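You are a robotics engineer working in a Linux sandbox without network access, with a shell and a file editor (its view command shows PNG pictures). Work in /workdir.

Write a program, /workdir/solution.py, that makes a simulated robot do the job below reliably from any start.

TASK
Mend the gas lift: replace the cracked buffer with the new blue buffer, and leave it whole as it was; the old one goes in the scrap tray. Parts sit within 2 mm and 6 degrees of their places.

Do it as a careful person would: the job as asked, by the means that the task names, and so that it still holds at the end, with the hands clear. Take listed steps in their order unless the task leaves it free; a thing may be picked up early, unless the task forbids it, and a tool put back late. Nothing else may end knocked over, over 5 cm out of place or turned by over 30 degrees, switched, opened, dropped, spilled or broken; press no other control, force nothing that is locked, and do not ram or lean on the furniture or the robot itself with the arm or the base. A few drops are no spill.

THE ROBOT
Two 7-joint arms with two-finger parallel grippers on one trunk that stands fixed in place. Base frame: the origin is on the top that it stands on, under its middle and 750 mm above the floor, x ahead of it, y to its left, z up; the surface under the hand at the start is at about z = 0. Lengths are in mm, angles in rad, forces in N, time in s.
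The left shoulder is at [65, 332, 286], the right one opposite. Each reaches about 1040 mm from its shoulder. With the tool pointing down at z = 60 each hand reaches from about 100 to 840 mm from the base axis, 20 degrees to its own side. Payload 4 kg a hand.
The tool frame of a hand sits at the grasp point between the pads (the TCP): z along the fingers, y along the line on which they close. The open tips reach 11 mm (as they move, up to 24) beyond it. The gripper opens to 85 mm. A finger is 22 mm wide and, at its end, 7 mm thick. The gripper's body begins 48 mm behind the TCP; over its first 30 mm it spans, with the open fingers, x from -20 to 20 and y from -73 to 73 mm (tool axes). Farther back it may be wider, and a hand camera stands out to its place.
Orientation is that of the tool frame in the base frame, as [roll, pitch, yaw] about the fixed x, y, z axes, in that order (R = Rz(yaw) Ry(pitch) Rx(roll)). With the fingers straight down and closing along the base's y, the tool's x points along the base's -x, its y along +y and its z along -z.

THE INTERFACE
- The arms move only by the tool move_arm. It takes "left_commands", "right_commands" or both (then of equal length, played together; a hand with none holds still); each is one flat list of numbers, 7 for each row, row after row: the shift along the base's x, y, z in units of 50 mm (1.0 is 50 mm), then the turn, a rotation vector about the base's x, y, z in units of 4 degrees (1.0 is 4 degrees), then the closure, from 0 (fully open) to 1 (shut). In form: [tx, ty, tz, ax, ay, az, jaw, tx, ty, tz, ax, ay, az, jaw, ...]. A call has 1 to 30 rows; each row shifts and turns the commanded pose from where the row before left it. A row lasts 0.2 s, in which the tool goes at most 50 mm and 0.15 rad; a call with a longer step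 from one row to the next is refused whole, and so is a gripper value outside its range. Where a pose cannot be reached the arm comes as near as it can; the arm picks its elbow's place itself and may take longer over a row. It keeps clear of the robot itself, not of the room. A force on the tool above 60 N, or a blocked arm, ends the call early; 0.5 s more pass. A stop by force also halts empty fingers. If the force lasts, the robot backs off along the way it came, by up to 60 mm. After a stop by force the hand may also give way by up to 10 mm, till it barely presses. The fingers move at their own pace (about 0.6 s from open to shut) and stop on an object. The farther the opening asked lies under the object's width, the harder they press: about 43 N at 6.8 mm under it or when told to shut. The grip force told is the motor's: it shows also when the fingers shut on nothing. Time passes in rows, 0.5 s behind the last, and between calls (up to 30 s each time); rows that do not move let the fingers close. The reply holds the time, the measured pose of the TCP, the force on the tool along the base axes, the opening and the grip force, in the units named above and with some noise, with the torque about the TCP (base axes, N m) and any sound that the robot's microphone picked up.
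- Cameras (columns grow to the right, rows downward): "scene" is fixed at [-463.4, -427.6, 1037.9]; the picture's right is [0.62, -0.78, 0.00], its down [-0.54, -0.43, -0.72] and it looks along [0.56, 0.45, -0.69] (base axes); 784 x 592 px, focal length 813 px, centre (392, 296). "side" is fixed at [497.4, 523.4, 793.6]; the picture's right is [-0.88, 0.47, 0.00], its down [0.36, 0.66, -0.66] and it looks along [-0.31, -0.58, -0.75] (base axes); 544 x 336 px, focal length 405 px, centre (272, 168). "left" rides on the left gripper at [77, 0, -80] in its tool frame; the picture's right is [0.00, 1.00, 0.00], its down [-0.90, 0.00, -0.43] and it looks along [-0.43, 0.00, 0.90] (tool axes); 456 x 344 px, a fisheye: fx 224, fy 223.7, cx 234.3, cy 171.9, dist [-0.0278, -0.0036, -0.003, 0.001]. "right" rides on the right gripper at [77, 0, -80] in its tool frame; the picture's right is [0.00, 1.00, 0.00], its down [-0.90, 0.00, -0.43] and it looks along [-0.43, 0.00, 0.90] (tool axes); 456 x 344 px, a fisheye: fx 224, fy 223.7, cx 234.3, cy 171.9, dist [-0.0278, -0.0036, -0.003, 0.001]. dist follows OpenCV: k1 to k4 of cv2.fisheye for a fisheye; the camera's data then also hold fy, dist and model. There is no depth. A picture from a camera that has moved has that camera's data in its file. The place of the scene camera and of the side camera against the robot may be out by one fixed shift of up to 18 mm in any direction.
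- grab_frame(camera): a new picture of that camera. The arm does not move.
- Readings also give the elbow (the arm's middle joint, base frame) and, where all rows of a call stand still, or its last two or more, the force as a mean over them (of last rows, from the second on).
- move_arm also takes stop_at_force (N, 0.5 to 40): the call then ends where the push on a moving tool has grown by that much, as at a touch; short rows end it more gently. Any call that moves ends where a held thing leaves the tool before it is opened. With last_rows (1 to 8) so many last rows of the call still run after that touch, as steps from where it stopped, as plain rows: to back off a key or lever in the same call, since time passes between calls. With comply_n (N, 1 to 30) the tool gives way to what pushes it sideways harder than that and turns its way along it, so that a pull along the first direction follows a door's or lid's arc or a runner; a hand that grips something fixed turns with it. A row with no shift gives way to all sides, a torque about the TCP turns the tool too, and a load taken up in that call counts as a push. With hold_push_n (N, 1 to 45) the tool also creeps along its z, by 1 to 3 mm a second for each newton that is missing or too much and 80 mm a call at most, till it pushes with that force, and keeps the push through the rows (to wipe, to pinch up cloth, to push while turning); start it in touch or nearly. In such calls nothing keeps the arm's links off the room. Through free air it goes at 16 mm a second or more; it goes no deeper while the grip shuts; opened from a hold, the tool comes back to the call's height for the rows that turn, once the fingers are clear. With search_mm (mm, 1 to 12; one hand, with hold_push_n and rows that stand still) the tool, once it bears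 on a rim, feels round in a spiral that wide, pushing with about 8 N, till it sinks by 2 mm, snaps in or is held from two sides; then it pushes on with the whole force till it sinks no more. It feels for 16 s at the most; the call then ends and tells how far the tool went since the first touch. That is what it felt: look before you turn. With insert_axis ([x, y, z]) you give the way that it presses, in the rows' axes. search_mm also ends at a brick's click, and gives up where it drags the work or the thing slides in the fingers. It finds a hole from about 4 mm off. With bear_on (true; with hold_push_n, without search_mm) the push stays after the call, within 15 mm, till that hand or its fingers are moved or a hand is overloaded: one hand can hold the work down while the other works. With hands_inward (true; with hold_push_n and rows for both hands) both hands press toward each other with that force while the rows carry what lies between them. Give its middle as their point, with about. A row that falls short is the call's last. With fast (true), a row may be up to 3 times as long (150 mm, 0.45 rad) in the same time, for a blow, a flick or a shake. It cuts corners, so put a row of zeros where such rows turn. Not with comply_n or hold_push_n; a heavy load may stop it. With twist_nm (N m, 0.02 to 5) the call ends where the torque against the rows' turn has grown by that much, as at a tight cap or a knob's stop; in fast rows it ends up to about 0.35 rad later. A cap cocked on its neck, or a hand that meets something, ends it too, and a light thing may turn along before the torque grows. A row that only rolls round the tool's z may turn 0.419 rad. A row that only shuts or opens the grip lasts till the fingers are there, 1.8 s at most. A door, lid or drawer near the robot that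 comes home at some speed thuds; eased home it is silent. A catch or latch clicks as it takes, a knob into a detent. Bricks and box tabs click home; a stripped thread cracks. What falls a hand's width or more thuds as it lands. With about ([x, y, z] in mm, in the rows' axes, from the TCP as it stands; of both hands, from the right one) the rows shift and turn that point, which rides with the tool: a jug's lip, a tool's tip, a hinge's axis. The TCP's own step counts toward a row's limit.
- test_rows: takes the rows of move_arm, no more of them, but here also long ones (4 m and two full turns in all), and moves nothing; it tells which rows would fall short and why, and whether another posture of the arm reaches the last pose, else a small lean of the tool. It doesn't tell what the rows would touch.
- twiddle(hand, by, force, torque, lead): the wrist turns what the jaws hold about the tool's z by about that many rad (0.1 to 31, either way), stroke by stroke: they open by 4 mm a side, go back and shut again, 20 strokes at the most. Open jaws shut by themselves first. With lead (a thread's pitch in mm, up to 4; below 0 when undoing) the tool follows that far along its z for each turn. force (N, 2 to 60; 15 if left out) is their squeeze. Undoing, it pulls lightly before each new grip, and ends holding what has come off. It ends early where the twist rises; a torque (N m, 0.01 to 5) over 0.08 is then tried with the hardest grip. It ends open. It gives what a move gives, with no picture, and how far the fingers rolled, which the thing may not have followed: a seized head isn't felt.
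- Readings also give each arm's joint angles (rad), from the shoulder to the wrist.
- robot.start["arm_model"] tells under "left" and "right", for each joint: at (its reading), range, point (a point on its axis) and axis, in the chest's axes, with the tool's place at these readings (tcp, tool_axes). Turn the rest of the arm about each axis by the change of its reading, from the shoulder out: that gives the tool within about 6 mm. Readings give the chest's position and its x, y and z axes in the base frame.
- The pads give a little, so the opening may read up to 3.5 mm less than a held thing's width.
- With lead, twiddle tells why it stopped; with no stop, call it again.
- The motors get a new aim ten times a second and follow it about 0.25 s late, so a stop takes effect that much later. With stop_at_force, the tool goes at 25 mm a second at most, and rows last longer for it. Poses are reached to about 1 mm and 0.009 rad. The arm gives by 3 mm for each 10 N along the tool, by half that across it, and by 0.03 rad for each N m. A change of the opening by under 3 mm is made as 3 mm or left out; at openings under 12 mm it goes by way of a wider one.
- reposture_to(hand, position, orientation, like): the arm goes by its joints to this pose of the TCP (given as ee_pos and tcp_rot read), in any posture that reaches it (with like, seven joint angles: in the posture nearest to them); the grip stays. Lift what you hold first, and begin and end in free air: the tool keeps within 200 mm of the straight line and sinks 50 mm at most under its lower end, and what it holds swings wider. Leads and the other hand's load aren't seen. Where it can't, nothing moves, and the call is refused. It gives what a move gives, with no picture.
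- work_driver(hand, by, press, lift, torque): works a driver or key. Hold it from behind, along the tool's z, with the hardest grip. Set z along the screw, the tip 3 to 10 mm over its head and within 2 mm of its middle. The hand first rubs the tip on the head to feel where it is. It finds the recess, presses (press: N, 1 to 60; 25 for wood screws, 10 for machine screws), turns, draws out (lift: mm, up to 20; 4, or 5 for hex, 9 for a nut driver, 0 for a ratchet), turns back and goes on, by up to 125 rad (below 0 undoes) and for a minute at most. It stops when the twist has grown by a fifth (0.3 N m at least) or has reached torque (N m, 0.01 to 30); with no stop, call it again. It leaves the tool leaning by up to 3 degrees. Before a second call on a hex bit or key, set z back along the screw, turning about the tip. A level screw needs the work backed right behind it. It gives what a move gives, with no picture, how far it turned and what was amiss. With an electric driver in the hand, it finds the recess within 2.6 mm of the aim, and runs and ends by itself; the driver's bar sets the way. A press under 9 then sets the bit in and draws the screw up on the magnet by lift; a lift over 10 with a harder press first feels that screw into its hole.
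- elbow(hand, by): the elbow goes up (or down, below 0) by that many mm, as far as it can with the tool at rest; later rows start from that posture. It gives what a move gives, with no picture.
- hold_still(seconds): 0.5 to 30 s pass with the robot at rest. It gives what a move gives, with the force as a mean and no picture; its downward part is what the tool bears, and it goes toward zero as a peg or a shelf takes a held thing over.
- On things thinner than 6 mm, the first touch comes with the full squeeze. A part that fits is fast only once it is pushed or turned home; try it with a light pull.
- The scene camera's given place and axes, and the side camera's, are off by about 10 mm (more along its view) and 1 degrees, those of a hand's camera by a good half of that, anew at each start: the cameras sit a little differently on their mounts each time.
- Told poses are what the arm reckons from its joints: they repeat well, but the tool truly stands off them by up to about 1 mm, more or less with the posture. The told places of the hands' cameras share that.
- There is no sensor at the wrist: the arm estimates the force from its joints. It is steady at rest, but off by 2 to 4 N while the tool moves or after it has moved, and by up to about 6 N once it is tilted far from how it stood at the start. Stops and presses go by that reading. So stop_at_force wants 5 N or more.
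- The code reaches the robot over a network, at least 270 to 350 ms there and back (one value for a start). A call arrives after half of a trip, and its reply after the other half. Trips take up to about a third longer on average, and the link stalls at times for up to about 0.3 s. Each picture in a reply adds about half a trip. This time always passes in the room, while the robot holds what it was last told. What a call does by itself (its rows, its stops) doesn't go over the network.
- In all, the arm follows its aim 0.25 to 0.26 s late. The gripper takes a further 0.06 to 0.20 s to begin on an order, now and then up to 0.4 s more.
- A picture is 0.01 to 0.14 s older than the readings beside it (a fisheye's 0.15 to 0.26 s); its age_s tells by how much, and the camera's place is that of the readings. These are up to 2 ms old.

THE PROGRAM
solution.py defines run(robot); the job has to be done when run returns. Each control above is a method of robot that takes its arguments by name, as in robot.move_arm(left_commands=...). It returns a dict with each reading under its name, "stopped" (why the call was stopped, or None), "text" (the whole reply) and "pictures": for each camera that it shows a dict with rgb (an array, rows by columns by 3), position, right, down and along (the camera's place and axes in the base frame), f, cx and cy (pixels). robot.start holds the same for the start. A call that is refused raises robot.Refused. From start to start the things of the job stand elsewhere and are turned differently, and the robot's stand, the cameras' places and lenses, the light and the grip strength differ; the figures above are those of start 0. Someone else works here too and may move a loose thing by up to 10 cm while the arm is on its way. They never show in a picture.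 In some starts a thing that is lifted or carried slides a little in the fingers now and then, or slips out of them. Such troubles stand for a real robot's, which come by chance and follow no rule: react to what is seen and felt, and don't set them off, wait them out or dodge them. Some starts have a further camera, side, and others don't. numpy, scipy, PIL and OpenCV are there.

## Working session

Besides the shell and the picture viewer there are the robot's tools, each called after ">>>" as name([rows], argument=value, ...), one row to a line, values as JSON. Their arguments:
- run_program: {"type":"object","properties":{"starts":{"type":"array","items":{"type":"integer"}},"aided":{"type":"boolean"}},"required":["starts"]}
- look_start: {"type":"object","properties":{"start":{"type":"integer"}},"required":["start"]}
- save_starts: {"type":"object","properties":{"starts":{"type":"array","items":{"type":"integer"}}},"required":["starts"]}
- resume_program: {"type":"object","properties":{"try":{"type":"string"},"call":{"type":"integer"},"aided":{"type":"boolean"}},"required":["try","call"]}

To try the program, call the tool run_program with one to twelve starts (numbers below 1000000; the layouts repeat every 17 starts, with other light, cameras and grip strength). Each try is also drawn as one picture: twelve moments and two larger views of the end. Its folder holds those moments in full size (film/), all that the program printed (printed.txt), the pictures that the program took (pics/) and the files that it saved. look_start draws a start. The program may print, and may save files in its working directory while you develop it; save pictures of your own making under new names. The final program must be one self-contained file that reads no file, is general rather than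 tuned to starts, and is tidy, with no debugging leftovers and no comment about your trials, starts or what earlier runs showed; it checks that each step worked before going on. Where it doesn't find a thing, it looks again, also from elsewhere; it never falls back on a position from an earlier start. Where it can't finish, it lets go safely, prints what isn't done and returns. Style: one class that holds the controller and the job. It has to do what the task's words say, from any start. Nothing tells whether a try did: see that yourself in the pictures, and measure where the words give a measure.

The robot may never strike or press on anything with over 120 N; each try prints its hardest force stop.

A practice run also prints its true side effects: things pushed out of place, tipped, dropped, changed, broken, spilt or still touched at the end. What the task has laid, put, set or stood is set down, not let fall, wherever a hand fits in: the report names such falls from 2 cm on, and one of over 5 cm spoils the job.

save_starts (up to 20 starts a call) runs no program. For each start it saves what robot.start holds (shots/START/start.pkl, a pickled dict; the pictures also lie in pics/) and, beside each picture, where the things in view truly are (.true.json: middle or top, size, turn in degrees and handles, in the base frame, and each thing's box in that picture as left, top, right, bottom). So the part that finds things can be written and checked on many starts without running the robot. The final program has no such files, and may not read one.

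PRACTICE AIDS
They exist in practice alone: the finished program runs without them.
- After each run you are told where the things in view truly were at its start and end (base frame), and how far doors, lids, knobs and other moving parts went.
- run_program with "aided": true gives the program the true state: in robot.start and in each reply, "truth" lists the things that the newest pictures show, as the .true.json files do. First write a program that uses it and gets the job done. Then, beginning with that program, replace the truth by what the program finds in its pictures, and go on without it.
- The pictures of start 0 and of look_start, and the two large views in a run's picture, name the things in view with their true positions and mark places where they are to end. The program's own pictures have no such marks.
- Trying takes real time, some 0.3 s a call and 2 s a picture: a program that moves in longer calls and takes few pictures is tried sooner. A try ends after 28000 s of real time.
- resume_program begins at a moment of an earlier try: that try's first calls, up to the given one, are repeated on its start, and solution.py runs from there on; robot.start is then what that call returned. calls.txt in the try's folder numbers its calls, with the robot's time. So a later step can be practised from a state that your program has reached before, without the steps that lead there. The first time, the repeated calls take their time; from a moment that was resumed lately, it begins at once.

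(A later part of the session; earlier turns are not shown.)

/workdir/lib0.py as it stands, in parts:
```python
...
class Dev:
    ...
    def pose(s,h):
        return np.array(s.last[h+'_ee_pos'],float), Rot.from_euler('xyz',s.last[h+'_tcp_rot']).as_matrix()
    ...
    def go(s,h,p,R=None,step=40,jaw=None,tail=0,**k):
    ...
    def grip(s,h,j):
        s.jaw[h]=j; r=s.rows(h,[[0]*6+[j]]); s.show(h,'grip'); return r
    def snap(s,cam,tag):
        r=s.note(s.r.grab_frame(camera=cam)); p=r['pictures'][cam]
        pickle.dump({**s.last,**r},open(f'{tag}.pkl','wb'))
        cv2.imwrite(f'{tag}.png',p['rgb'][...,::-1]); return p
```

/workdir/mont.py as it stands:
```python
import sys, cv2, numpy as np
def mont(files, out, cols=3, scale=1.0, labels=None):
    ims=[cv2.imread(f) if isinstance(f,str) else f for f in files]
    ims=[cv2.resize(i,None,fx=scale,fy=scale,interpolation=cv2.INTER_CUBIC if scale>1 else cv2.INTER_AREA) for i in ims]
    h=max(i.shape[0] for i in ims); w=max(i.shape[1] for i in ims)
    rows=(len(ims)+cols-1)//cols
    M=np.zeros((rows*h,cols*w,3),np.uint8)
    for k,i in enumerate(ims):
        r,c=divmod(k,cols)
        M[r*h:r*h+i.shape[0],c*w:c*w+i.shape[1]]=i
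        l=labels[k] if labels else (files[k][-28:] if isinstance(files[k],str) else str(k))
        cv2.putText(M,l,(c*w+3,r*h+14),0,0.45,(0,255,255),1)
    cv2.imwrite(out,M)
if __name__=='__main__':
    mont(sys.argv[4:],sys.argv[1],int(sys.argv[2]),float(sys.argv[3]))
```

```bash
cd /workdir; cat > cam0.py <<'E'
import numpy as np, cv2, pickle
from scipy.spatial.transform import Rotation as Rot
np.set_printoptions(precision=2, suppress=True, linewidth=200)
def axes(p): return np.array([p['right'],p['down'],p['along']],float).T
def proj(p,X,pos=None,A=None):
    A=axes(p) if A is None else A; pos=np.array(p['position']) if pos is None else pos
    c=(np.asarray(X,float)-pos)@A
    if p.get('model')=='fisheye':
        r=np.hypot(c[...,0],c[...,1])+1e-12; t=np.arctan2(r,c[...,2]); k=p['dist']
        td=t*(1+k[0]*t**2+k[1]*t**4+k[2]*t**6+k[3]*t**8)
        return np.stack([p['cx']+p['f']*td*c[...,0]/r,p['cy']+p['fy']*td*c[...,1]/r],-1)
    return np.stack([p['cx']+p['f']*c[...,0]/c[...,2],p['cy']+p['f']*c[...,1]/c[...,2]],-1)
def plane(p,centre,z,half,res,pos=None,A=None):
    g=np.arange(-half,half+1e-6,res)
    X=np.stack([centre[0]-g[:,None]+0*g[None],centre[1]-g[None]+0*g[:,None],np.full((len(g),len(g)),z)],-1)
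    uv=proj(p,X,pos,A).astype(np.float32)
    return cv2.remap(p['rgb'],uv[...,0],uv[...,1],cv2.INTER_CUBIC)
def load(f):
    d=pickle.load(open(f,'rb')); return d,list(d['pictures'].values())[0]
E
python3 -c "
from cam0 import *
from mont import mont
d,p=load('runs/003_start0/b1.pkl')
print({k:v for k,v in p.items() if k!='rgb'})
a=p['rgb'][...,::-1]
mont([a[60:120,120:270],a[165:215,120:370],a[235:285,215:340]],'v/a.png',1,6)
d,p=load('runs/005_start0/a2.pkl')
d,q=load('runs/005_start0/p245.pkl')
mont([p['rgb'][120:270,170:320,::-1],q['rgb'][120:270,170:320,::-1]],'v/b.png',2,5)
"
```

```text
{'position': array([ 177.4, -141. ,  134.6]), 'right': array([ 0.,  1., -0.]), 'down': array([ 0.9 , -0.  ,  0.43]), 'along': array([ 0.43, -0.  , -0.9 ]), 'f': 224.0, 'cx': 234.3, 'cy': 171.9, 'fy': 223.7, 'dist': array([-0.03, -0.  , -0.  ,  0.  ]), 'model': 'fisheye', 'age_s': 0.193}
```

View /workdir/v/a.png

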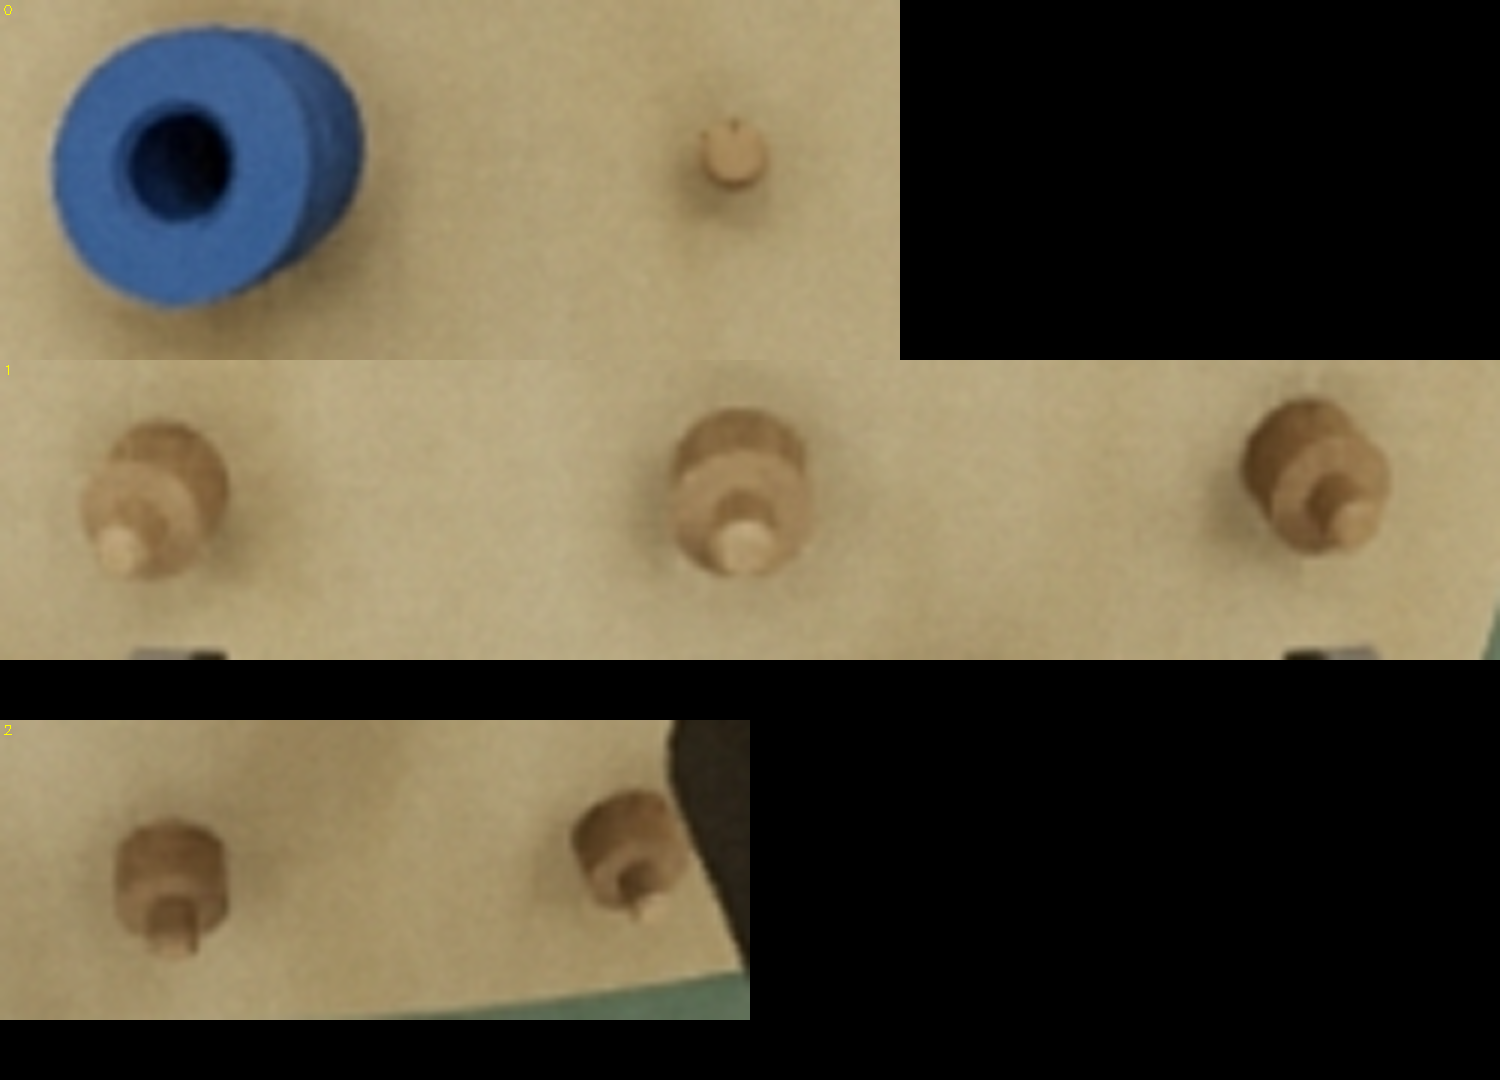

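View /workdir/v/b.png

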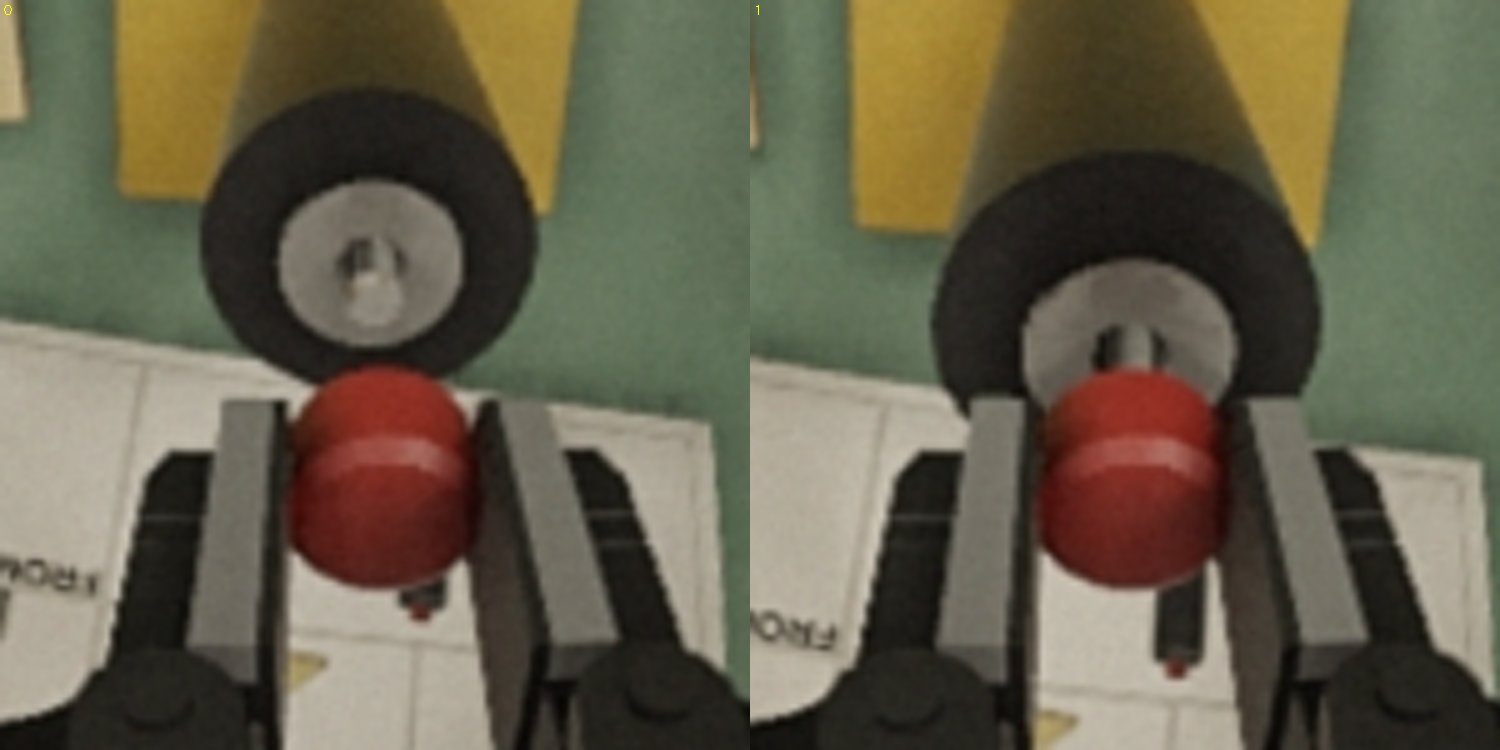

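```bash
cd /workdir; cat > t1.py <<'E'
from cam0 import *
from scipy.optimize import least_squares
d,p=load('runs/003_start0/b1.pkl'); d0,p0=load('runs/003_start0/b0.pkl')
s=1824/1806/2
def px(x,y,c,r): return np.array([x*s-456*c,y*s-344*r])
yaw=np.radians(-89); Rb=Rot.from_euler('z',yaw).as_matrix(); cb=np.array([253,-142,0])
cor0=[px(256,1459,0,2),px(692,1457,0,2),px(640,1827,0,2)]
cor1=[px(1070,1455,1,2),px(1681,1445,1,2)]
C=[np.array([95,-100,9]),np.array([-95,-100,9]),np.array([-95,100,9])]
tops=[np.array([120+120/6,165+(550-360)/6]),np.array([120+744/6,165+(546-360)/6]),np.array([120+1352/6,165+(522-360)/6]),np.array([215+175/6,235+(940-720)/6]),np.array([215+655/6,235+(905-720)/6])]
pin=np.array([120+735/6,60+152/6])
def res(x):
    def P(p,X):
        A=axes(p); return proj(p,cb+Rb@X,p['position']+A@x[:3],A@Rot.from_rotvec(x[3:6]).as_matrix())
    r=[P(p0,C[i])-cor0[i] for i in range(3)]+[P(p,C[i])-cor1[i] for i in range(2)]
    r+=[P(p,np.r_[x[6+2*i:8+2*i],25])-tops[i] for i in range(5)]+[P(p,np.r_[x[16:18],15])-pin]
    return np.r_[np.ravel(r),x[3:6]*30]
o=least_squares(res,np.r_[np.zeros(6),60,0,0,0,-60,0,0,60,-60,60,0,-60]); print(o.x[:3],o.x[3:6]*1000,o.x[6:].reshape(-1,2),o.fun)
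for q in o.x[6:].reshape(-1,2): print(cb+Rb@np.r_[q,0])
import json
for s in range(17):
    r=pickle.load(open(f'shots/{s}/start.pkl','rb')); print(s,r['left_ee_pos'],r['right_ee_pos'],r['right_tcp_rot'],r['chest position'],[(k,v['f'],v['rgb'].shape[:2]) for k,v in r['pictures'].items()])
E
python3 t1.py
```

```text
[-4.25  2.72  9.01] [ -2.4  -11.9   -1.71] [[ 60.17  -5.44]
 [ -0.07  -5.92]
 [-59.65  -6.13]
 [ -0.2   58.49]
 [-60.38  58.8 ]
 [ -0.24 -62.91]] [-0.07  0.7   0.16 -0.11 -0.41 -0.16  0.09 -0.3   0.19 -0.12 -0.   -0.    0.    0.   -0.   -0.    0.   -0.   -0.   -0.   -0.    0.   -0.07 -0.36 -0.05]
[ 248.61 -202.25    0.  ]
[ 247.08 -142.04    0.  ]
[245.83 -82.47   0.  ]
[ 311.47 -140.78    0.  ]
[310.74 -80.61   0.  ]
[ 190.1  -142.86    0.  ]
0 [305.6, 220.7, 444.3] [455.6, -60.1, 369.7] [-3.141, -0.002, 3.14] [0.2, 0.1, 286.0] [('scene', 813.3, (592, 784)), ('right', 224.0, (344, 456)), ('left', 224.0, (344, 456)), ('side', 405.1, (336, 544))]
1 [359.0, 111.2, 451.9] [302.4, -224.0, 482.5] [3.142, 0.002, 3.14] [-0.0, -0.0, 285.9] [('scene', 695.0, (592, 784)), ('right', 224.0, (344, 456)), ('left', 224.0, (344, 456)), ('side', 461.6, (336, 544))]
2 [306.5, 448.0, 444.7] [374.8, 28.1, 418.9] [-3.141, -0.002, -3.14] [0.1, -0.0, 285.8] [('scene', 813.3, (592, 784)), ('right', 224.0, (344, 456)), ('left', 224.0, (344, 456)), ('side', 391.5, (336, 544))]
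3 [367.1, 81.4, 405.2] [295.2, -232.5, 496.7] [3.138, 0.0, -3.14] [-0.1, 0.1, 286.0] [('scene', 637.6, (592, 784)), ('right', 224.0, (344, 456)), ('left', 224.0, (344, 456)), ('side', 339.9, (336, 544))]
4 [376.1, -11.1, 458.1] [351.3, -414.9, 425.2] [-3.142, 0.0, -3.14] [0.1, 0.0, 285.8] [('scene', 641.1, (592, 784)), ('right', 224.0, (344, 456)), ('left', 224.0, (344, 456)), ('side', 461.6, (336, 544))]
5 [354.5, 468.2, 415.4] [374.4, 37.3, 460.7] [-3.14, 0.0, -3.14] [0.1, -0.0, 285.7] [('scene', 726.7, (592, 784)), ('right', 224.0, (344, 456)), ('left', 224.0, (344, 456)), ('side', 340.8, (336, 544))]
6 [311.3, 338.1, 414.1] [459.7, 5.3, 405.4] [-3.142, 0.0, 3.141] [0.0, -0.1, 285.8] [('scene', 813.3, (592, 784)), ('right', 224.0, (344, 456)), ('left', 224.0, (344, 456)), ('side', 387.4, (336, 544))]
7 [369.3, -70.9, 369.7] [370.8, -562.4, 399.4] [-3.141, 0.0, 3.141] [0.1, -0.0, 285.9] [('scene', 785.8, (592, 784)), ('right', 224.0, (344, 456)), ('left', 224.0, (344, 456)), ('side', 461.6, (336, 544))]
8 [361.0, 406.1, 418.4] [375.5, 23.8, 450.4] [3.141, 0.0, 3.14] [0.1, -0.0, 285.8] [('scene', 728.6, (592, 784)), ('right', 224.0, (344, 456)), ('left', 224.0, (344, 456)), ('side', 461.6, (336, 544))]
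9 [361.0, 104.6, 426.2] [295.0, -233.3, 454.4] [3.142, 0.0, -3.141] [0.0, -0.1, 285.7] [('scene', 762.9, (592, 784)), ('right', 224.0, (344, 456)), ('left', 224.0, (344, 456)), ('side', 381.0, (336, 544))]
10 [455.7, 61.1, 370.2] [319.8, -198.1, 478.9] [-3.142, 0.0, -3.141] [-0.2, -0.0, 285.8] [('scene', 813.3, (592, 784)), ('right', 224.0, (344, 456)), ('left', 224.0, (344, 456)), ('side', 434.6, (336, 544))]
11 [371.9, 60.2, 456.0] [327.5, -185.5, 423.1] [3.138, 0.0, 3.14] [-0.1, 0.0, 285.7] [('scene', 813.3, (592, 784)), ('right', 224.0, (344, 456)), ('left', 224.0, (344, 456)), ('side', 461.6, (336, 544))]
12 [459.6, -20.3, 401.0] [311.3, -445.1, 447.8] [3.141, -0.001, -3.141] [-0.2, -0.1, 285.8] [('scene', 802.3, (592, 784)), ('right', 224.0, (344, 456)), ('left', 224.0, (344, 456)), ('side', 389.4, (336, 544))]
13 [338.2, 425.2, 453.8] [376.0, 20.4, 418.2] [-3.142, 0.0, 3.142] [-0.2, -0.1, 285.7] [('scene', 813.3, (592, 784)), ('right', 224.0, (344, 456)), ('left', 224.0, (344, 456)), ('side', 461.6, (336, 544))]
14 [368.7, 75.1, 428.9] [322.4, -194.7, 430.5] [3.142, 0.0, 3.138] [0.0, -0.3, 285.8] [('scene', 813.3, (592, 784)), ('right', 224.0, (344, 456)), ('left', 224.0, (344, 456)), ('side', 373.3, (336, 544))]
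15 [371.5, 397.0, 413.3] [376.9, -5.9, 450.0] [3.141, 0.002, 3.138] [0.0, 0.0, 285.8] [('scene', 691.6, (592, 784)), ('right', 224.0, (344, 456)), ('left', 224.0, (344, 456)), ('side', 428.4, (336, 544))]
16 [459.8, -3.3, 370.2] [413.3, -470.6, 402.4] [3.138, 0.001, 3.14] [-0.1, -0.0, 285.8] [('scene', 733.9, (592, 784)), ('right', 224.0, (344, 456)), ('left', 224.0, (344, 456)), ('side', 461.6, (336, 544))]
```

```bash
cd /workdir; cat > e4.py <<'E'
def run(robot):
    d=Dev(robot); h='right'
    c=np.array([309.2,57.2]); 
    pegs=[(248.6,-202.2),(247.1,-142),(245.8,-82.5),(311.5,-140.8),(310.7,-80.6)]
    def tr(): print('   T',[(k,v.get('centre'),v.get('tilt')) for k,v in d.truth.items() if 'centre' in v and k not in('gas lift leaflet','scrap tray')])
    def park(q,tag,z0=52,w=36):
        d.go(h,[*c,270]); d.snap(h,tag+'_lift'); tr()
        d.go(h,[*q,270]); d.go(h,[*q,65]); d.snap(h,tag+'_over'); tr()
        d.go(h,[*q,z0]); d.snap(h,tag+'_over2')
        d.go(h,[*q,38],step=1,stop_at_force=5); d.snap(h,tag+'_down'); tr()
        d.grip(h,1-w/85); d.go(h,[*q,70]); d.snap(h,tag+'_peg'); tr()
        d.go(h,[*q,270]); d.go(h,[*c,270]); d.go(h,[*c,240]); d.snap(h,tag+'_rod'); tr()
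    d.go(h,[*c,270])
    park(pegs[0],'cap')
    d.grip(h,1-34/85)
    d.go(h,[*c,223]); d.go(h,[*c,215],step=1,stop_at_force=5)
    z=d.pose(h)[0][2]; d.go(h,[*c,z+0.9]); d.snap(h,'tw_open'); d.grip(h,1); d.snap(h,'tw_grip')
    d.go(h,[*c,240],step=3)
    park(pegs[1],'tw')
    d.grip(h,0.15); d.go(h,[*c,192]); d.grip(h,1); d.snap(h,'tube_grip')
    d.go(h,[*c,212],step=4); d.snap(h,'tube_up1');tr()
    d.go(h,[*c,350],step=10); d.snap(h,'tube_up2'); d.snap('scene','tube_scene'); d.snap('side','tube_side');tr()
    d.go(h,[330,-330,350]); d.go(h,[330,-330,135]); d.go(h,[330,-330,120],step=1,stop_at_force=5); d.grip(h,0);  d.go(h,[330,-330,200]); d.snap(h,'tube_parked')
    d.go(h,[330,-330,280]); d.go(h,[*c,280]);d.grip(h,1-36/85); d.go(h,[*c,240]); d.snap(h,'in0'); tr()
    print(d.truth)
    d.go(h,[c[0]+40,c[1],240]); d.snap(h,'in1')
    d.go(h,[c[0]+70,c[1],230]); d.snap(h,'in2')
    d.go(h,[c[0]+70,c[1],180]); d.snap(h,'in3')
    d.go(h,[c[0]+70,c[1],260]); d.go(h,[*c,260]); 
E
cat lib0.py e4.py > solution.py
```

```text
(no output)
```

>>> resume_program(try="005_start0", call=63, aided=true)

```text
start 0: the program ran to its end; ended at 191 s after 70 calls; force stops 0; side effects: none; picture: runs/006_start0/film.png
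truly, at the start (base frame, mm): gas lift stand middle [309.0, 57.0, 105.0], turned -92.0 degrees; blue buffer middle [189.0, -187.0, 18.0], turned 158.0 degrees; outer tube middle [309.0, 57.0, 130.0], turned -92.0 degrees; thrust washer middle [309.0, 57.0, 197.0], turned -92.0 degrees; retaining cap middle [309.0, 57.0, 206.0], turned -92.0 degrees; scrap top [188.0, 229.0, 4.0], turned -104.0 degrees; gas lift leaflet middle [530.0, -26.0, 133.0], turned -100.0 degrees; peg board middle [253.0, -142.0, 13.0], turned -89.0 degrees
truly, at the end (base frame, mm): gas lift stand middle [309.0, 57.0, 105.0], turned -92.0 degrees; blue buffer middle [189.0, -187.0, 18.0], turned 158.0 degrees; thrust washer middle [309.0, 58.0, 181.0], turned -92.0 degrees; ball bearing middle [309.0, 58.0, 185.0], turned -92.0 degrees; outer tube middle [330.0, -330.0, 66.0], turned -93.0 degrees; thrust washer middle [247.0, -142.0, 20.0], turned -94.0 degrees; retaining cap middle [263.0, -155.0, 16.0], turned -109.0 degrees; cracked buffer middle [309.0, 58.0, 171.0], turned -92.0 degrees; scrap top [188.0, 229.0, 4.0], turned -104.0 degrees; gas lift leaflet middle [530.0, -26.0, 133.0], turned -100.0 degrees; peg board middle [253.0, -142.0, 13.0], turned -89.0 degrees; scrap tray middle [188.0, 229.0, 15.0], turned -104.0 degrees
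0, 209.0], 'yaw': -92.0, 'tilt': 0, 'foot_top_z': [0.0, 209.0]}, 'blue buffer': {'name': 'blue buffer', 'centre': [189.0, -187.0, 18.0], 'size': [22.0, 22.0, 18.0], 'yaw': 158.0, 'tilt': 0, 'foot_top_z': [9.0, 27.0]}, 'outer tube': {'name': 'outer tube', 'centre': [330.0, -330.0, 66.0], 'size': [50.0, 50.0, 131.0], 'yaw': -93.0, 'tilt': 0, 'foot_top_z': [0.0, 131.0]}, 'thrust washer': {'name': 'thrust washer', 'centre': [247.0, -142.0, 20.0], 'size': [26.0, 26.0, 2.0], 'yaw': -94.0, 'tilt': 13, 'foot_top_z': [15.0, 25.0]}, 'retaining cap': {'name': 'retaining cap', 'centre': [263.0, -155.0, 16.0], 'size': [20.0, 20.0, 14.0], 'yaw': -109.0, 'tilt': 0, 'foot_top_z': [9.0, 23.0]}, 'scrap': {'name': 'scrap', 'top': [188.0, 229.0, 4.0], 'size': [104.0, 104.0], 'yaw': -104.0}, 'gas lift leaflet': {'name': 'gas lift leaflet', 'centre': [530.0, -26.0, 133.0], 'size': [420.0, 193.0, 265.0], 'yaw': -100.0, 'tilt': 0, 'foot_top_z': [0.0, 265.0]}, 'scrap tray': {'name': 'scrap tray', 'centre': [188.0, 229.0, 15.0], 'size': [110.0, 110.0, 30.0], 'yaw': -104.0, 'tilt': 0, 'foot_top_z': [0.0, 30.0]}, 'peg board': {'name': 'peg board', 'centre': [253.0, -142.0, 13.0], 'size': [190.0, 200.0, 25.0], 'yaw': -89.0, 'tilt': 0, 'foot_top_z': [0.0, 25.0]}, 'stool cover': {'name': 'stool cover', 'centre': [171.0, -532.0, 22.0], 'corners': [[168.0, -641.0, 43.0], [307.0, -577.0, 7.0], [263.0, -398.0, 1.0], [80.0, -460.0, 5.0]], 'top_z': 68.0, 'own_corners': [[64.0, -498.0, 1.0], [159.0, -609.0, 7.0], [186.0, -558.0, 60.0], [263.0, -398.0, 1.0]], 'lies_open': 0.25}, 'ball bearing': {'name': 'ball bearing', 'centre': [309.0, 58.0, 185.0], 'size': [22.0, 22.0, 6.0], 'yaw': -92.0, 'tilt': 0, 'foot_top_z': [182.0, 188.0]}, 'cracked buffer': {'name': 'cracked buffer', 'centre': [309.0, 58.0, 171.0], 'size':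 [22.0, 22.0, 18.0], 'yaw': -92.0, 'tilt': 0, 'foot_top_z': [162.0, 180.0]}}
go [349.2  57.2 240. ] right t 184.7 [349.2, 57.6, 239.8] [-3.141, -0.002, 3.14] F [1.7, -3.6, -0.2] w 36.4 0.1 stop None []
go [379.2  57.2 230. ] right t 186.2 [379.0, 57.7, 229.9] [-3.141, -0.002, 3.14] F [0.4, 0.7, -1.0] w 36.4 0.1 stop None []
go [379.2  57.2 180. ] right t 188.0 [378.6, 57.7, 179.6] [-3.14, 0.0, 3.138] F [2.0, -1.0, 0.0] w 36.4 0.0 stop None []
go [379.2  57.2 260. ] right t 189.9 [378.7, 57.0, 260.0] [-3.141, 0.0, 3.14] F [1.2, -1.2, -2.4] w 36.4 0.0 stop None []
go [309.2  57.2 260. ] right t 191.1 [308.6, 56.9, 260.2] [-3.142, 0.003, 3.138] F [3.2, -1.1, 0.5] w 36.4 0.0 stop None []
```

```bash
cd /workdir; R=runs/006_start0; cat $R/printed.txt | grep -v "^{" | sed -e 's/stopped in row.*/TOUCH/' -e "s/('gas lift stand[^)]*)//;s/('blue buffer[^)]*)//;s/('peg board[^)]*)//" | cut -c1-220 | head -64; python3 - <<'E'
import cv2
from mont import mont
R='runs/006_start0/'
n='cap_over cap_over2 cap_down cap_peg cap_rod tw_open tw_grip tw_lift tw_over tw_over2 tw_down tw_peg'.split()
mont([cv2.imread(R+k+'.png')[130:260,180:310] for k in n],'v/a.png',4,3.3,n)
E
```

```text
go [309.2  57.2 270. ] right t 91.9 [309.0, 57.0, 269.8] [-3.139, 0.002, 3.14] F [0.9, 0.1, -1.3] w 19.9 0.0 stop None ['heard: thud']
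go [309.2  57.2 270. ] right t 92.9 [309.0, 57.0, 269.7] [-3.139, 0.002, 3.14] F [0.9, -0.1, -1.4] w 19.9 0.0 stop None []
   T [, , ('outer tube', [309.0, 57.0, 130.0], 0), ('thrust washer', [309.0, 57.0, 197.0], 0), ('retaining cap', [263.0, -155.0, 16.0], 0), ]
go [ 248.6 -202.2  270. ] right t 96.7 [248.1, -202.1, 270.4] [-3.139, 0.002, 3.14] F [1.2, -0.6, -1.2] w 19.9 0.0 stop None []
go [ 248.6 -202.2   65. ] right t 101.8 [248.1, -201.5, 65.6] [-3.14, -0.002, 3.138] F [1.5, -1.1, 0.9] w 19.9 0.2 stop None []
   T [, , ('outer tube', [309.0, 57.0, 130.0], 0), ('thrust washer', [309.0, 57.0, 197.0], 0), ('retaining cap', [263.0, -155.0, 16.0], 0), , ('stool cover', [171.0, -532.0, 22.0], None)]
go [ 248.6 -202.2   52. ] right t 103.7 [248.7, -202.0, 52.9] [-3.14, 0.0, 3.14] F [1.0, -2.0, -0.8] w 19.9 0.1 stop None []
go [ 248.6 -202.2   38. ] right t 108.0 [248.1, -201.5, 38.7] [-3.14, 0.0, 3.14] F [2.0, -0.8, -1.5] w 19.9 0.1 stop None []
   T [, , ('outer tube', [309.0, 57.0, 130.0], 0), ('thrust washer', [309.0, 57.0, 197.0], 0), ('retaining cap', [263.0, -155.0, 16.0], 0), , ('stool cover', [171.0, -532.0, 22.0], None)]
grip right t 110.1 [248.2, -201.5, 38.8] [-3.14, 0.0, 3.138] F [2.0, -0.9, -1.4] w 36.0 0.1 stop None []
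go [ 248.6 -202.2   70. ] right t 111.2 [248.6, -202.1, 70.4] [-3.141, 0.002, 3.138] F [1.9, 0.0, -1.9] w 36.0 0.0 stop None []
   T [, , ('outer tube', [309.0, 57.0, 130.0], 0), ('thrust washer', [309.0, 57.0, 197.0], 0), ('retaining cap', [263.0, -155.0, 16.0], 0), , ('stool cover', [171.0, -532.0, 22.0], None)]
go [ 248.6 -202.2  270. ] right t 113.7 [248.1, -201.6, 270.4] [3.138, 0.002, 3.14] F [0.8, 0.1, -1.1] w 36.0 0.1 stop None []
go [309.2  57.2 270. ] right t 116.6 [309.4, 56.8, 271.1] [-3.14, 0.0, 3.14] F [0.8, 0.2, 0.6] w 36.0 0.0 stop None []
go [309.2  57.2 240. ] right t 117.6 [309.2, 57.5, 240.2] [-3.14, 0.0, 3.14] F [0.9, -1.7, 1.8] w 36.0 0.1 stop None []
   T [, , ('outer tube', [309.0, 57.0, 130.0], 0), ('thrust washer', [309.0, 57.0, 197.0], 0), ('retaining cap', [263.0, -155.0, 16.0], 0), , ('stool cover', [171.0, -532.0, 22.0], None)]
grip right t 119.2 [309.6, 57.2, 240.8] [-3.14, 0.0, 3.14] F [0.7, -1.2, 0.9] w 36.0 0.0 stop None []
go [309.2  57.2 223. ] right t 120.2 [309.4, 57.0, 224.2] [-3.14, 0.0, 3.14] F [1.6, -1.6, -0.1] w 36.0 0.1 stop None []
go [309.2  57.2 215. ] right t 122.7 [309.3, 56.6, 216.0] [-3.14, 0.0, 3.14] F [0.3, 0.3, 0.6] w 36.0 0.1 stop None []
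go [309.2  57.2 216.9] right t 123.8 [309.5, 56.7, 217.3] [-3.14, 0.0, 3.14] F [1.1, 0.6, -0.5] w 36.0 0.0 stop None []
grip right t 125.5 [309.5, 56.8, 218.3] [-3.141, 0.0, 3.14] F [-0.4, 0.5, -0.4] w 25.9 42.9 stop None []
go [309.2  57.2 240. ] right t 128.6 [309.4, 56.8, 241.1] [-3.14, 0.0, 3.14] F [-0.2, -0.4, -1.4] w 25.9 42.9 stop None []
go [309.2  57.2 270. ] right t 130.4 [308.9, 57.6, 270.0] [-3.14, 0.0, 3.14] F [1.0, -1.2, -0.1] w 25.9 42.6 stop None []
   T [, , ('outer tube', [309.0, 57.0, 130.0], 0), ('thrust washer', [308.0, 57.0, 249.0], 0), ('retaining cap', [263.0, -155.0, 16.0], 0), , ('stool cover', [171.0, -532.0, 22.0], None)]
go [ 247.1 -142.   270. ] right t 133.1 [247.6, -142.1, 269.8] [-3.14, 0.0, 3.138] F [1.3, 1.2, -0.6] w 25.9 42.5 stop None []
go [ 247.1 -142.    65. ] right t 135.1 [247.2, -141.5, 64.9] [-3.14, 0.0, 3.14] F [2.3, -1.3, 0.6] w 25.9 42.9 stop None []
   T [, , ('outer tube', [309.0, 57.0, 130.0], 0), ('thrust washer', [247.0, -142.0, 44.0], 0), ('retaining cap', [263.0, -155.0, 16.0], 0), , ('stool cover', [171.0, -532.0, 22.0], None)]
go [ 247.1 -142.    52. ] right t 136.7 [247.5, -141.9, 51.6] [-3.14, 0.0, 3.14] F [0.2, -1.1, 1.0] w 25.9 42.2 stop None []
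go [ 247.1 -142.    38. ] right t 139.9 [247.7, -141.8, 45.9] [-3.14, 0.0, 3.14] F [2.4, -1.3, 0.5] w 25.9 43.1 stop TOUCH
   T [, , ('outer tube', [309.0, 57.0, 130.0], 0), ('thrust washer', [247.0, -142.0, 24.0], 0), ('retaining cap', [263.0, -155.0, 16.0], 0), , ('stool cover', [171.0, -532.0, 22.0], None)]
grip right t 141.7 [247.7, -141.9, 45.9] [-3.14, 0.0, 3.138] F [2.6, -1.2, -0.5] w 36.4 0.1 stop None []
go [ 247.1 -142.    70. ] right t 142.7 [247.3, -141.6, 70.0] [-3.14, 0.001, 3.138] F [2.5, -0.3, -2.5] w 36.4 0.1 stop None []
   T [, , ('outer tube', [309.0, 57.0, 130.0], 0), ('thrust washer', [247.0, -142.0, 20.0], 13), ('retaining cap', [263.0, -155.0, 16.0], 0), , ('stool cover', [171.0, -532.0, 22.0], None)]
go [ 247.1 -142.   270. ] right t 145.2 [246.8, -141.7, 270.0] [-3.141, 0.0, 3.14] F [1.9, 1.0, -0.8] w 36.4 0.1 stop None []
go [309.2  57.2 270. ] right t 147.4 [308.9, 57.4, 269.9] [-3.138, 0.0, 3.14] F [1.1, -1.7, -1.2] w 36.4 0.0 stop None []
go [309.2  57.2 240. ] right t 148.6 [308.7, 57.0, 239.9] [-3.138, 0.0, 3.14] F [0.6, -2.0, -1.9] w 36.4 0.1 stop None []
   T [, , ('outer tube', [309.0, 57.0, 130.0], 0), ('thrust washer', [247.0, -142.0, 20.0], 13), ('retaining cap', [263.0, -155.0, 16.0], 0), , ('stool cover', [171.0, -532.0, 22.0], None)]
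grip right t 150.5 [308.8, 57.1, 240.3] [-3.14, 0.0, 3.14] F [0.7, -2.0, -1.9] w 72.5 0.0 stop None []
go [309.2  57.2 192. ] right t 151.9 [308.1, 57.2, 191.7] [-3.14, 0.0, 3.14] F [2.2, -0.3, 1.0] w 72.5 0.0 stop None []
grip right t 153.9 [308.3, 57.3, 191.9] [-3.14, 0.0, 3.14] F [2.7, -1.4, 1.5] w 49.9 43.4 stop None []
go [309.2  57.2 212. ] right t 156.2 [308.8, 56.8, 212.1] [-3.141, 0.0, 3.138] F [2.7, 0.9, -4.7] w 49.9 42.0 stop None []
   T [, , ('outer tube', [309.0, 57.0, 150.0], 0), ('thrust washer', [247.0, -142.0, 20.0], 13), ('retaining cap', [263.0, -155.0, 16.0], 0), , ('stool cover', [171.0, -532.0, 22.0], None)]
go [309.2  57.2 350. ] right t 160.4 [308.4, 57.5, 351.1] [-3.141, 0.0, 3.14] F [2.7, 1.2, -4.5] w 49.9 42.9 stop None []
   T [, , ('outer tube', [309.0, 57.0, 289.0], 0), ('thrust washer', [247.0, -142.0, 20.0], 13), ('retaining cap', [263.0, -155.0, 16.0], 0), , ('stool cover', [171.0, -532.0, 22.0], None), ('ball bearing', [309.0, 58.0,
go [ 330 -330  350] right t 165.6 [329.7, -329.5, 350.7] [3.14, 0.0, 3.14] F [1.9, 0.4, -1.5] w 49.9 42.8 stop None []
go [ 330 -330  135] right t 168.5 [329.5, -329.6, 136.3] [-3.141, 0.0, 3.14] F [1.4, -0.7, -3.4] w 49.9 43.0 stop None []
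go [ 330 -330  120] right t 171.8 [329.7, -330.0, 127.5] [-3.141, 0.0, 3.14] F [2.8, 1.2, -2.4] w 49.9 42.6 stop TOUCH
grip right t 173.2 [329.8, -329.9, 127.5] [-3.141, 0.0, 3.14] F [2.9, 1.3, 0.7] w 85.2 0.0 stop None ['heard: thud']
go [ 330 -330  200] right t 174.4 [329.1, -330.0, 199.6] [3.14, 0.001, 3.14] F [1.6, 0.2, 0.4] w 85.2 0.1 stop None []
go [ 330 -330  280] right t 176.2 [329.9, -329.3, 279.7] [3.138, 0.004, 3.138] F [2.7, -1.3, -2.1] w 85.2 0.2 stop None []
go [309.2  57.2 280. ] right t 179.7 [309.3, 56.7, 280.4] [-3.141, 0.0, 3.14] F [1.9, 0.0, -0.9] w 85.2 0.1 stop None []
grip right t 182.1 [308.9, 57.2, 280.1] [-3.141, 0.0, 3.14] F [2.8, -1.1, -1.1] w 36.4 0.2 stop None []
go [309.2  57.2 240. ] right t 183.2 [308.9, 56.9, 238.8] [-3.138, 0.0, 3.14] F [1.7, -0.2, 1.0] w 36.4 0.1 stop None []
   T [, , ('outer tube', [330.0, -330.0, 66.0], 0), ('thrust washer', [247.0, -142.0, 20.0], 13), ('retaining cap', [263.0, -155.0, 16.0], 0), , ('stool cover', [171.0, -532.0, 22.0], None), ('ball bearing', [309.0, 58.0
go [349.2  57.2 240. ] right t 184.7 [349.2, 57.6, 239.8] [-3.141, -0.002, 3.14] F [1.7, -3.6, -0.2] w 36.4 0.1 stop None []
go [379.2  57.2 230. ] right t 186.2 [379.0, 57.7, 229.9] [-3.141, -0.002, 3.14] F [0.4, 0.7, -1.0] w 36.4 0.1 stop None []
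go [379.2  57.2 180. ] right t 188.0 [378.6, 57.7, 179.6] [-3.14, 0.0, 3.138] F [2.0, -1.0, 0.0] w 36.4 0.0 stop None []
go [379.2  57.2 260. ] right t 189.9 [378.7, 57.0, 260.0] [-3.141, 0.0, 3.14] F [1.2, -1.2, -2.4] w 36.4 0.0 stop None []
go [309.2  57.2 260. ] right t 191.1 [308.6, 56.9, 260.2] [-3.142, 0.003, 3.138] F [3.2, -1.1, 0.5] w 36.4 0.0 stop None []
```

View /workdir/v/a.png

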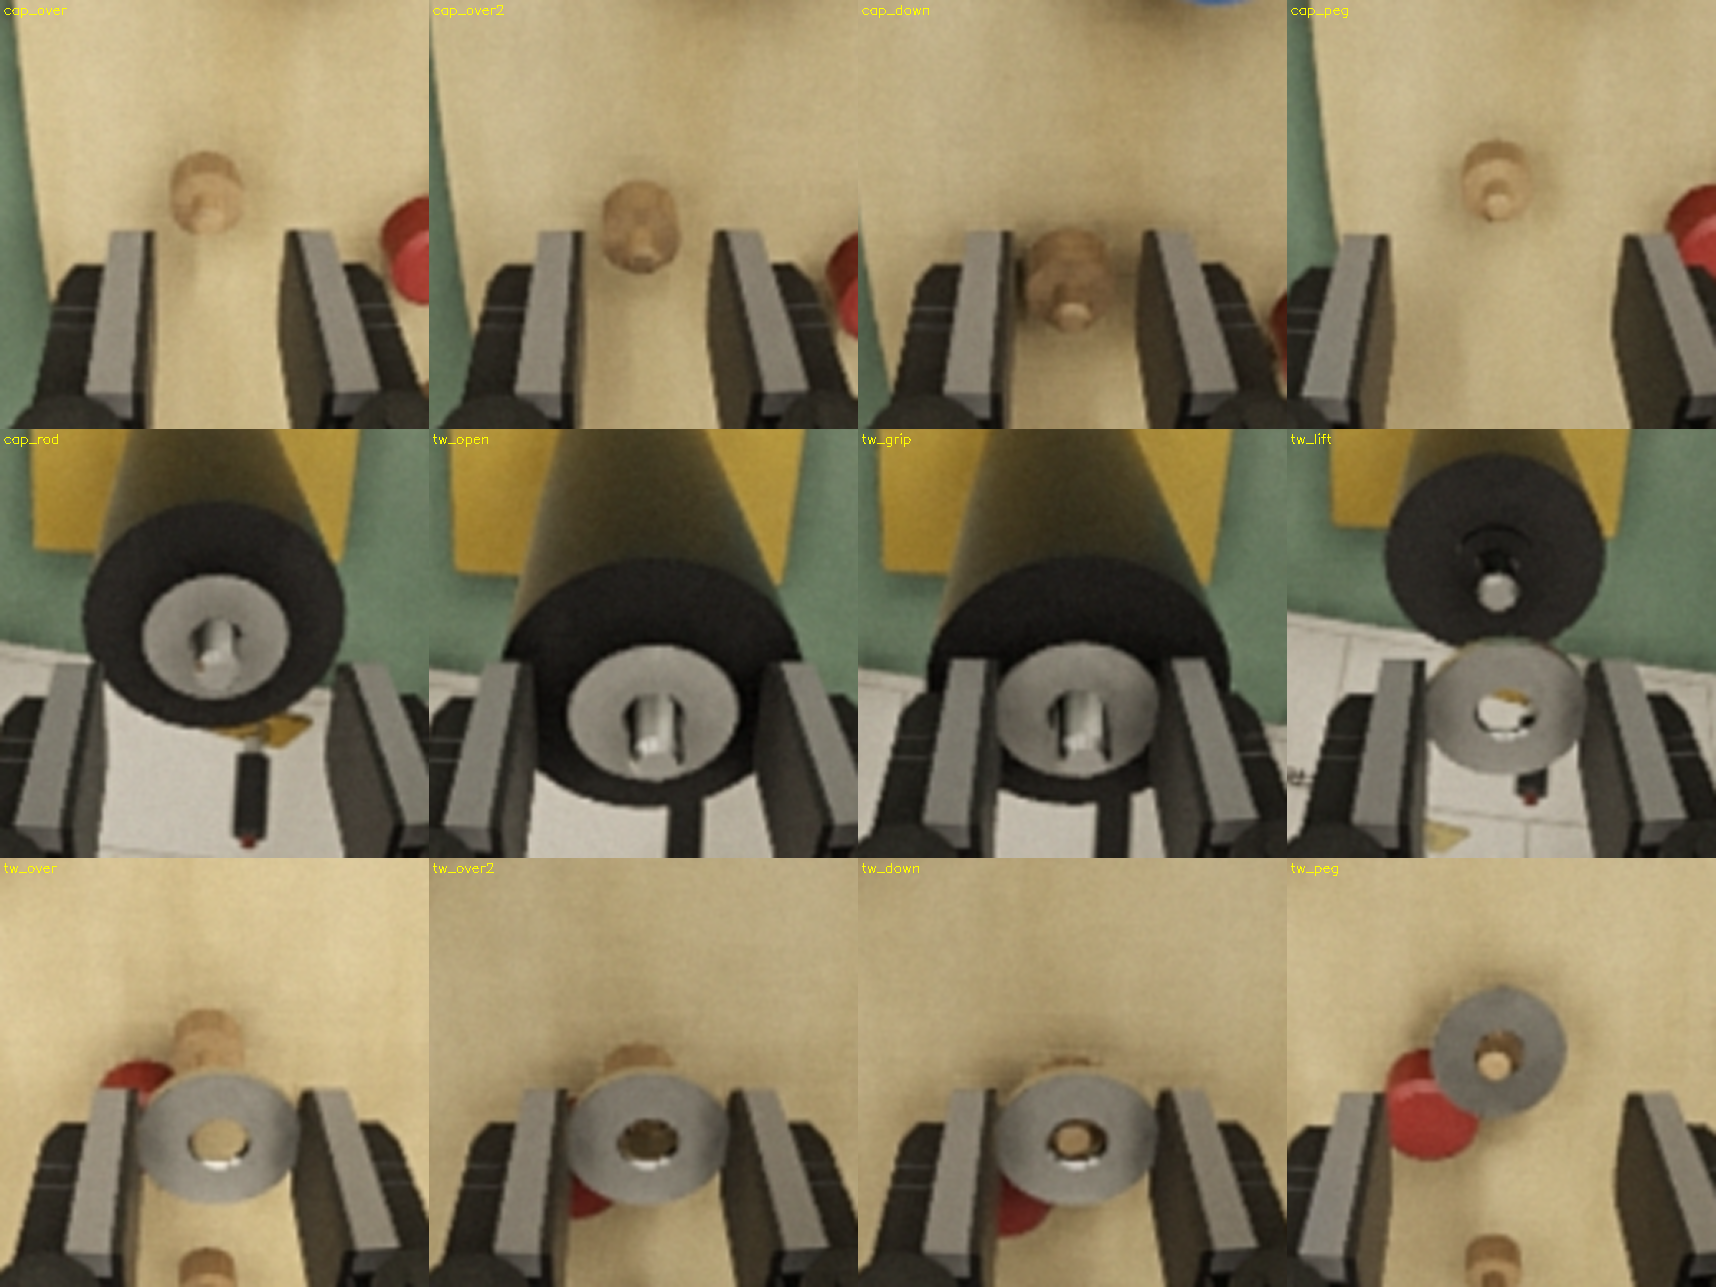

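```bash
cd /workdir; python3 - <<'E'
import cv2,pickle
from mont import mont
R='runs/006_start0/'
I=lambda k:cv2.imread(R+k+'.png')
z=lambda k,x,y,s:cv2.resize(I(k)[max(0,y-s):y+s,x-s:x+s],(440,440),interpolation=cv2.INTER_CUBIC)
mont([z('tw_rod',243,190,50),z('tube_grip',240,220,110),z('tube_up2',240,180,150),z('tube_parked',240,170,80),z('in0',243,185,40),z('in1',240,135,40),z('in2',238,90,40),z('in3',238,90,60),z('tube_scene',450,280,70),z('tube_side',243,170,50)],'v/a.png',4,1)
for k in ('in0','in1','in2','in3'):
    d=pickle.load(open(R+k+'.pkl','rb')); print([(t['name'],t['foot_top_z'],t['size']) for t in d['truth'] if 'washer' in t['name'] or 'bear' in t['name']])
E
```

```text
[('thrust washer', [180.0, 182.0], [26.0, 26.0, 2.0]), ('ball bearing', [182.0, 188.0], [22.0, 22.0, 6.0]), ('thrust washer', [15.0, 25.0], [26.0, 26.0, 2.0])]
[('thrust washer', [180.0, 182.0], [26.0, 26.0, 2.0]), ('ball bearing', [182.0, 188.0], [22.0, 22.0, 6.0]), ('thrust washer', [15.0, 25.0], [26.0, 26.0, 2.0])]
[('thrust washer', [180.0, 182.0], [26.0, 26.0, 2.0]), ('ball bearing', [182.0, 188.0], [22.0, 22.0, 6.0]), ('thrust washer', [15.0, 25.0], [26.0, 26.0, 2.0])]
[('thrust washer', [180.0, 182.0], [26.0, 26.0, 2.0]), ('ball bearing', [182.0, 188.0], [22.0, 22.0, 6.0]), ('thrust washer', [15.0, 25.0], [26.0, 26.0, 2.0])]
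```

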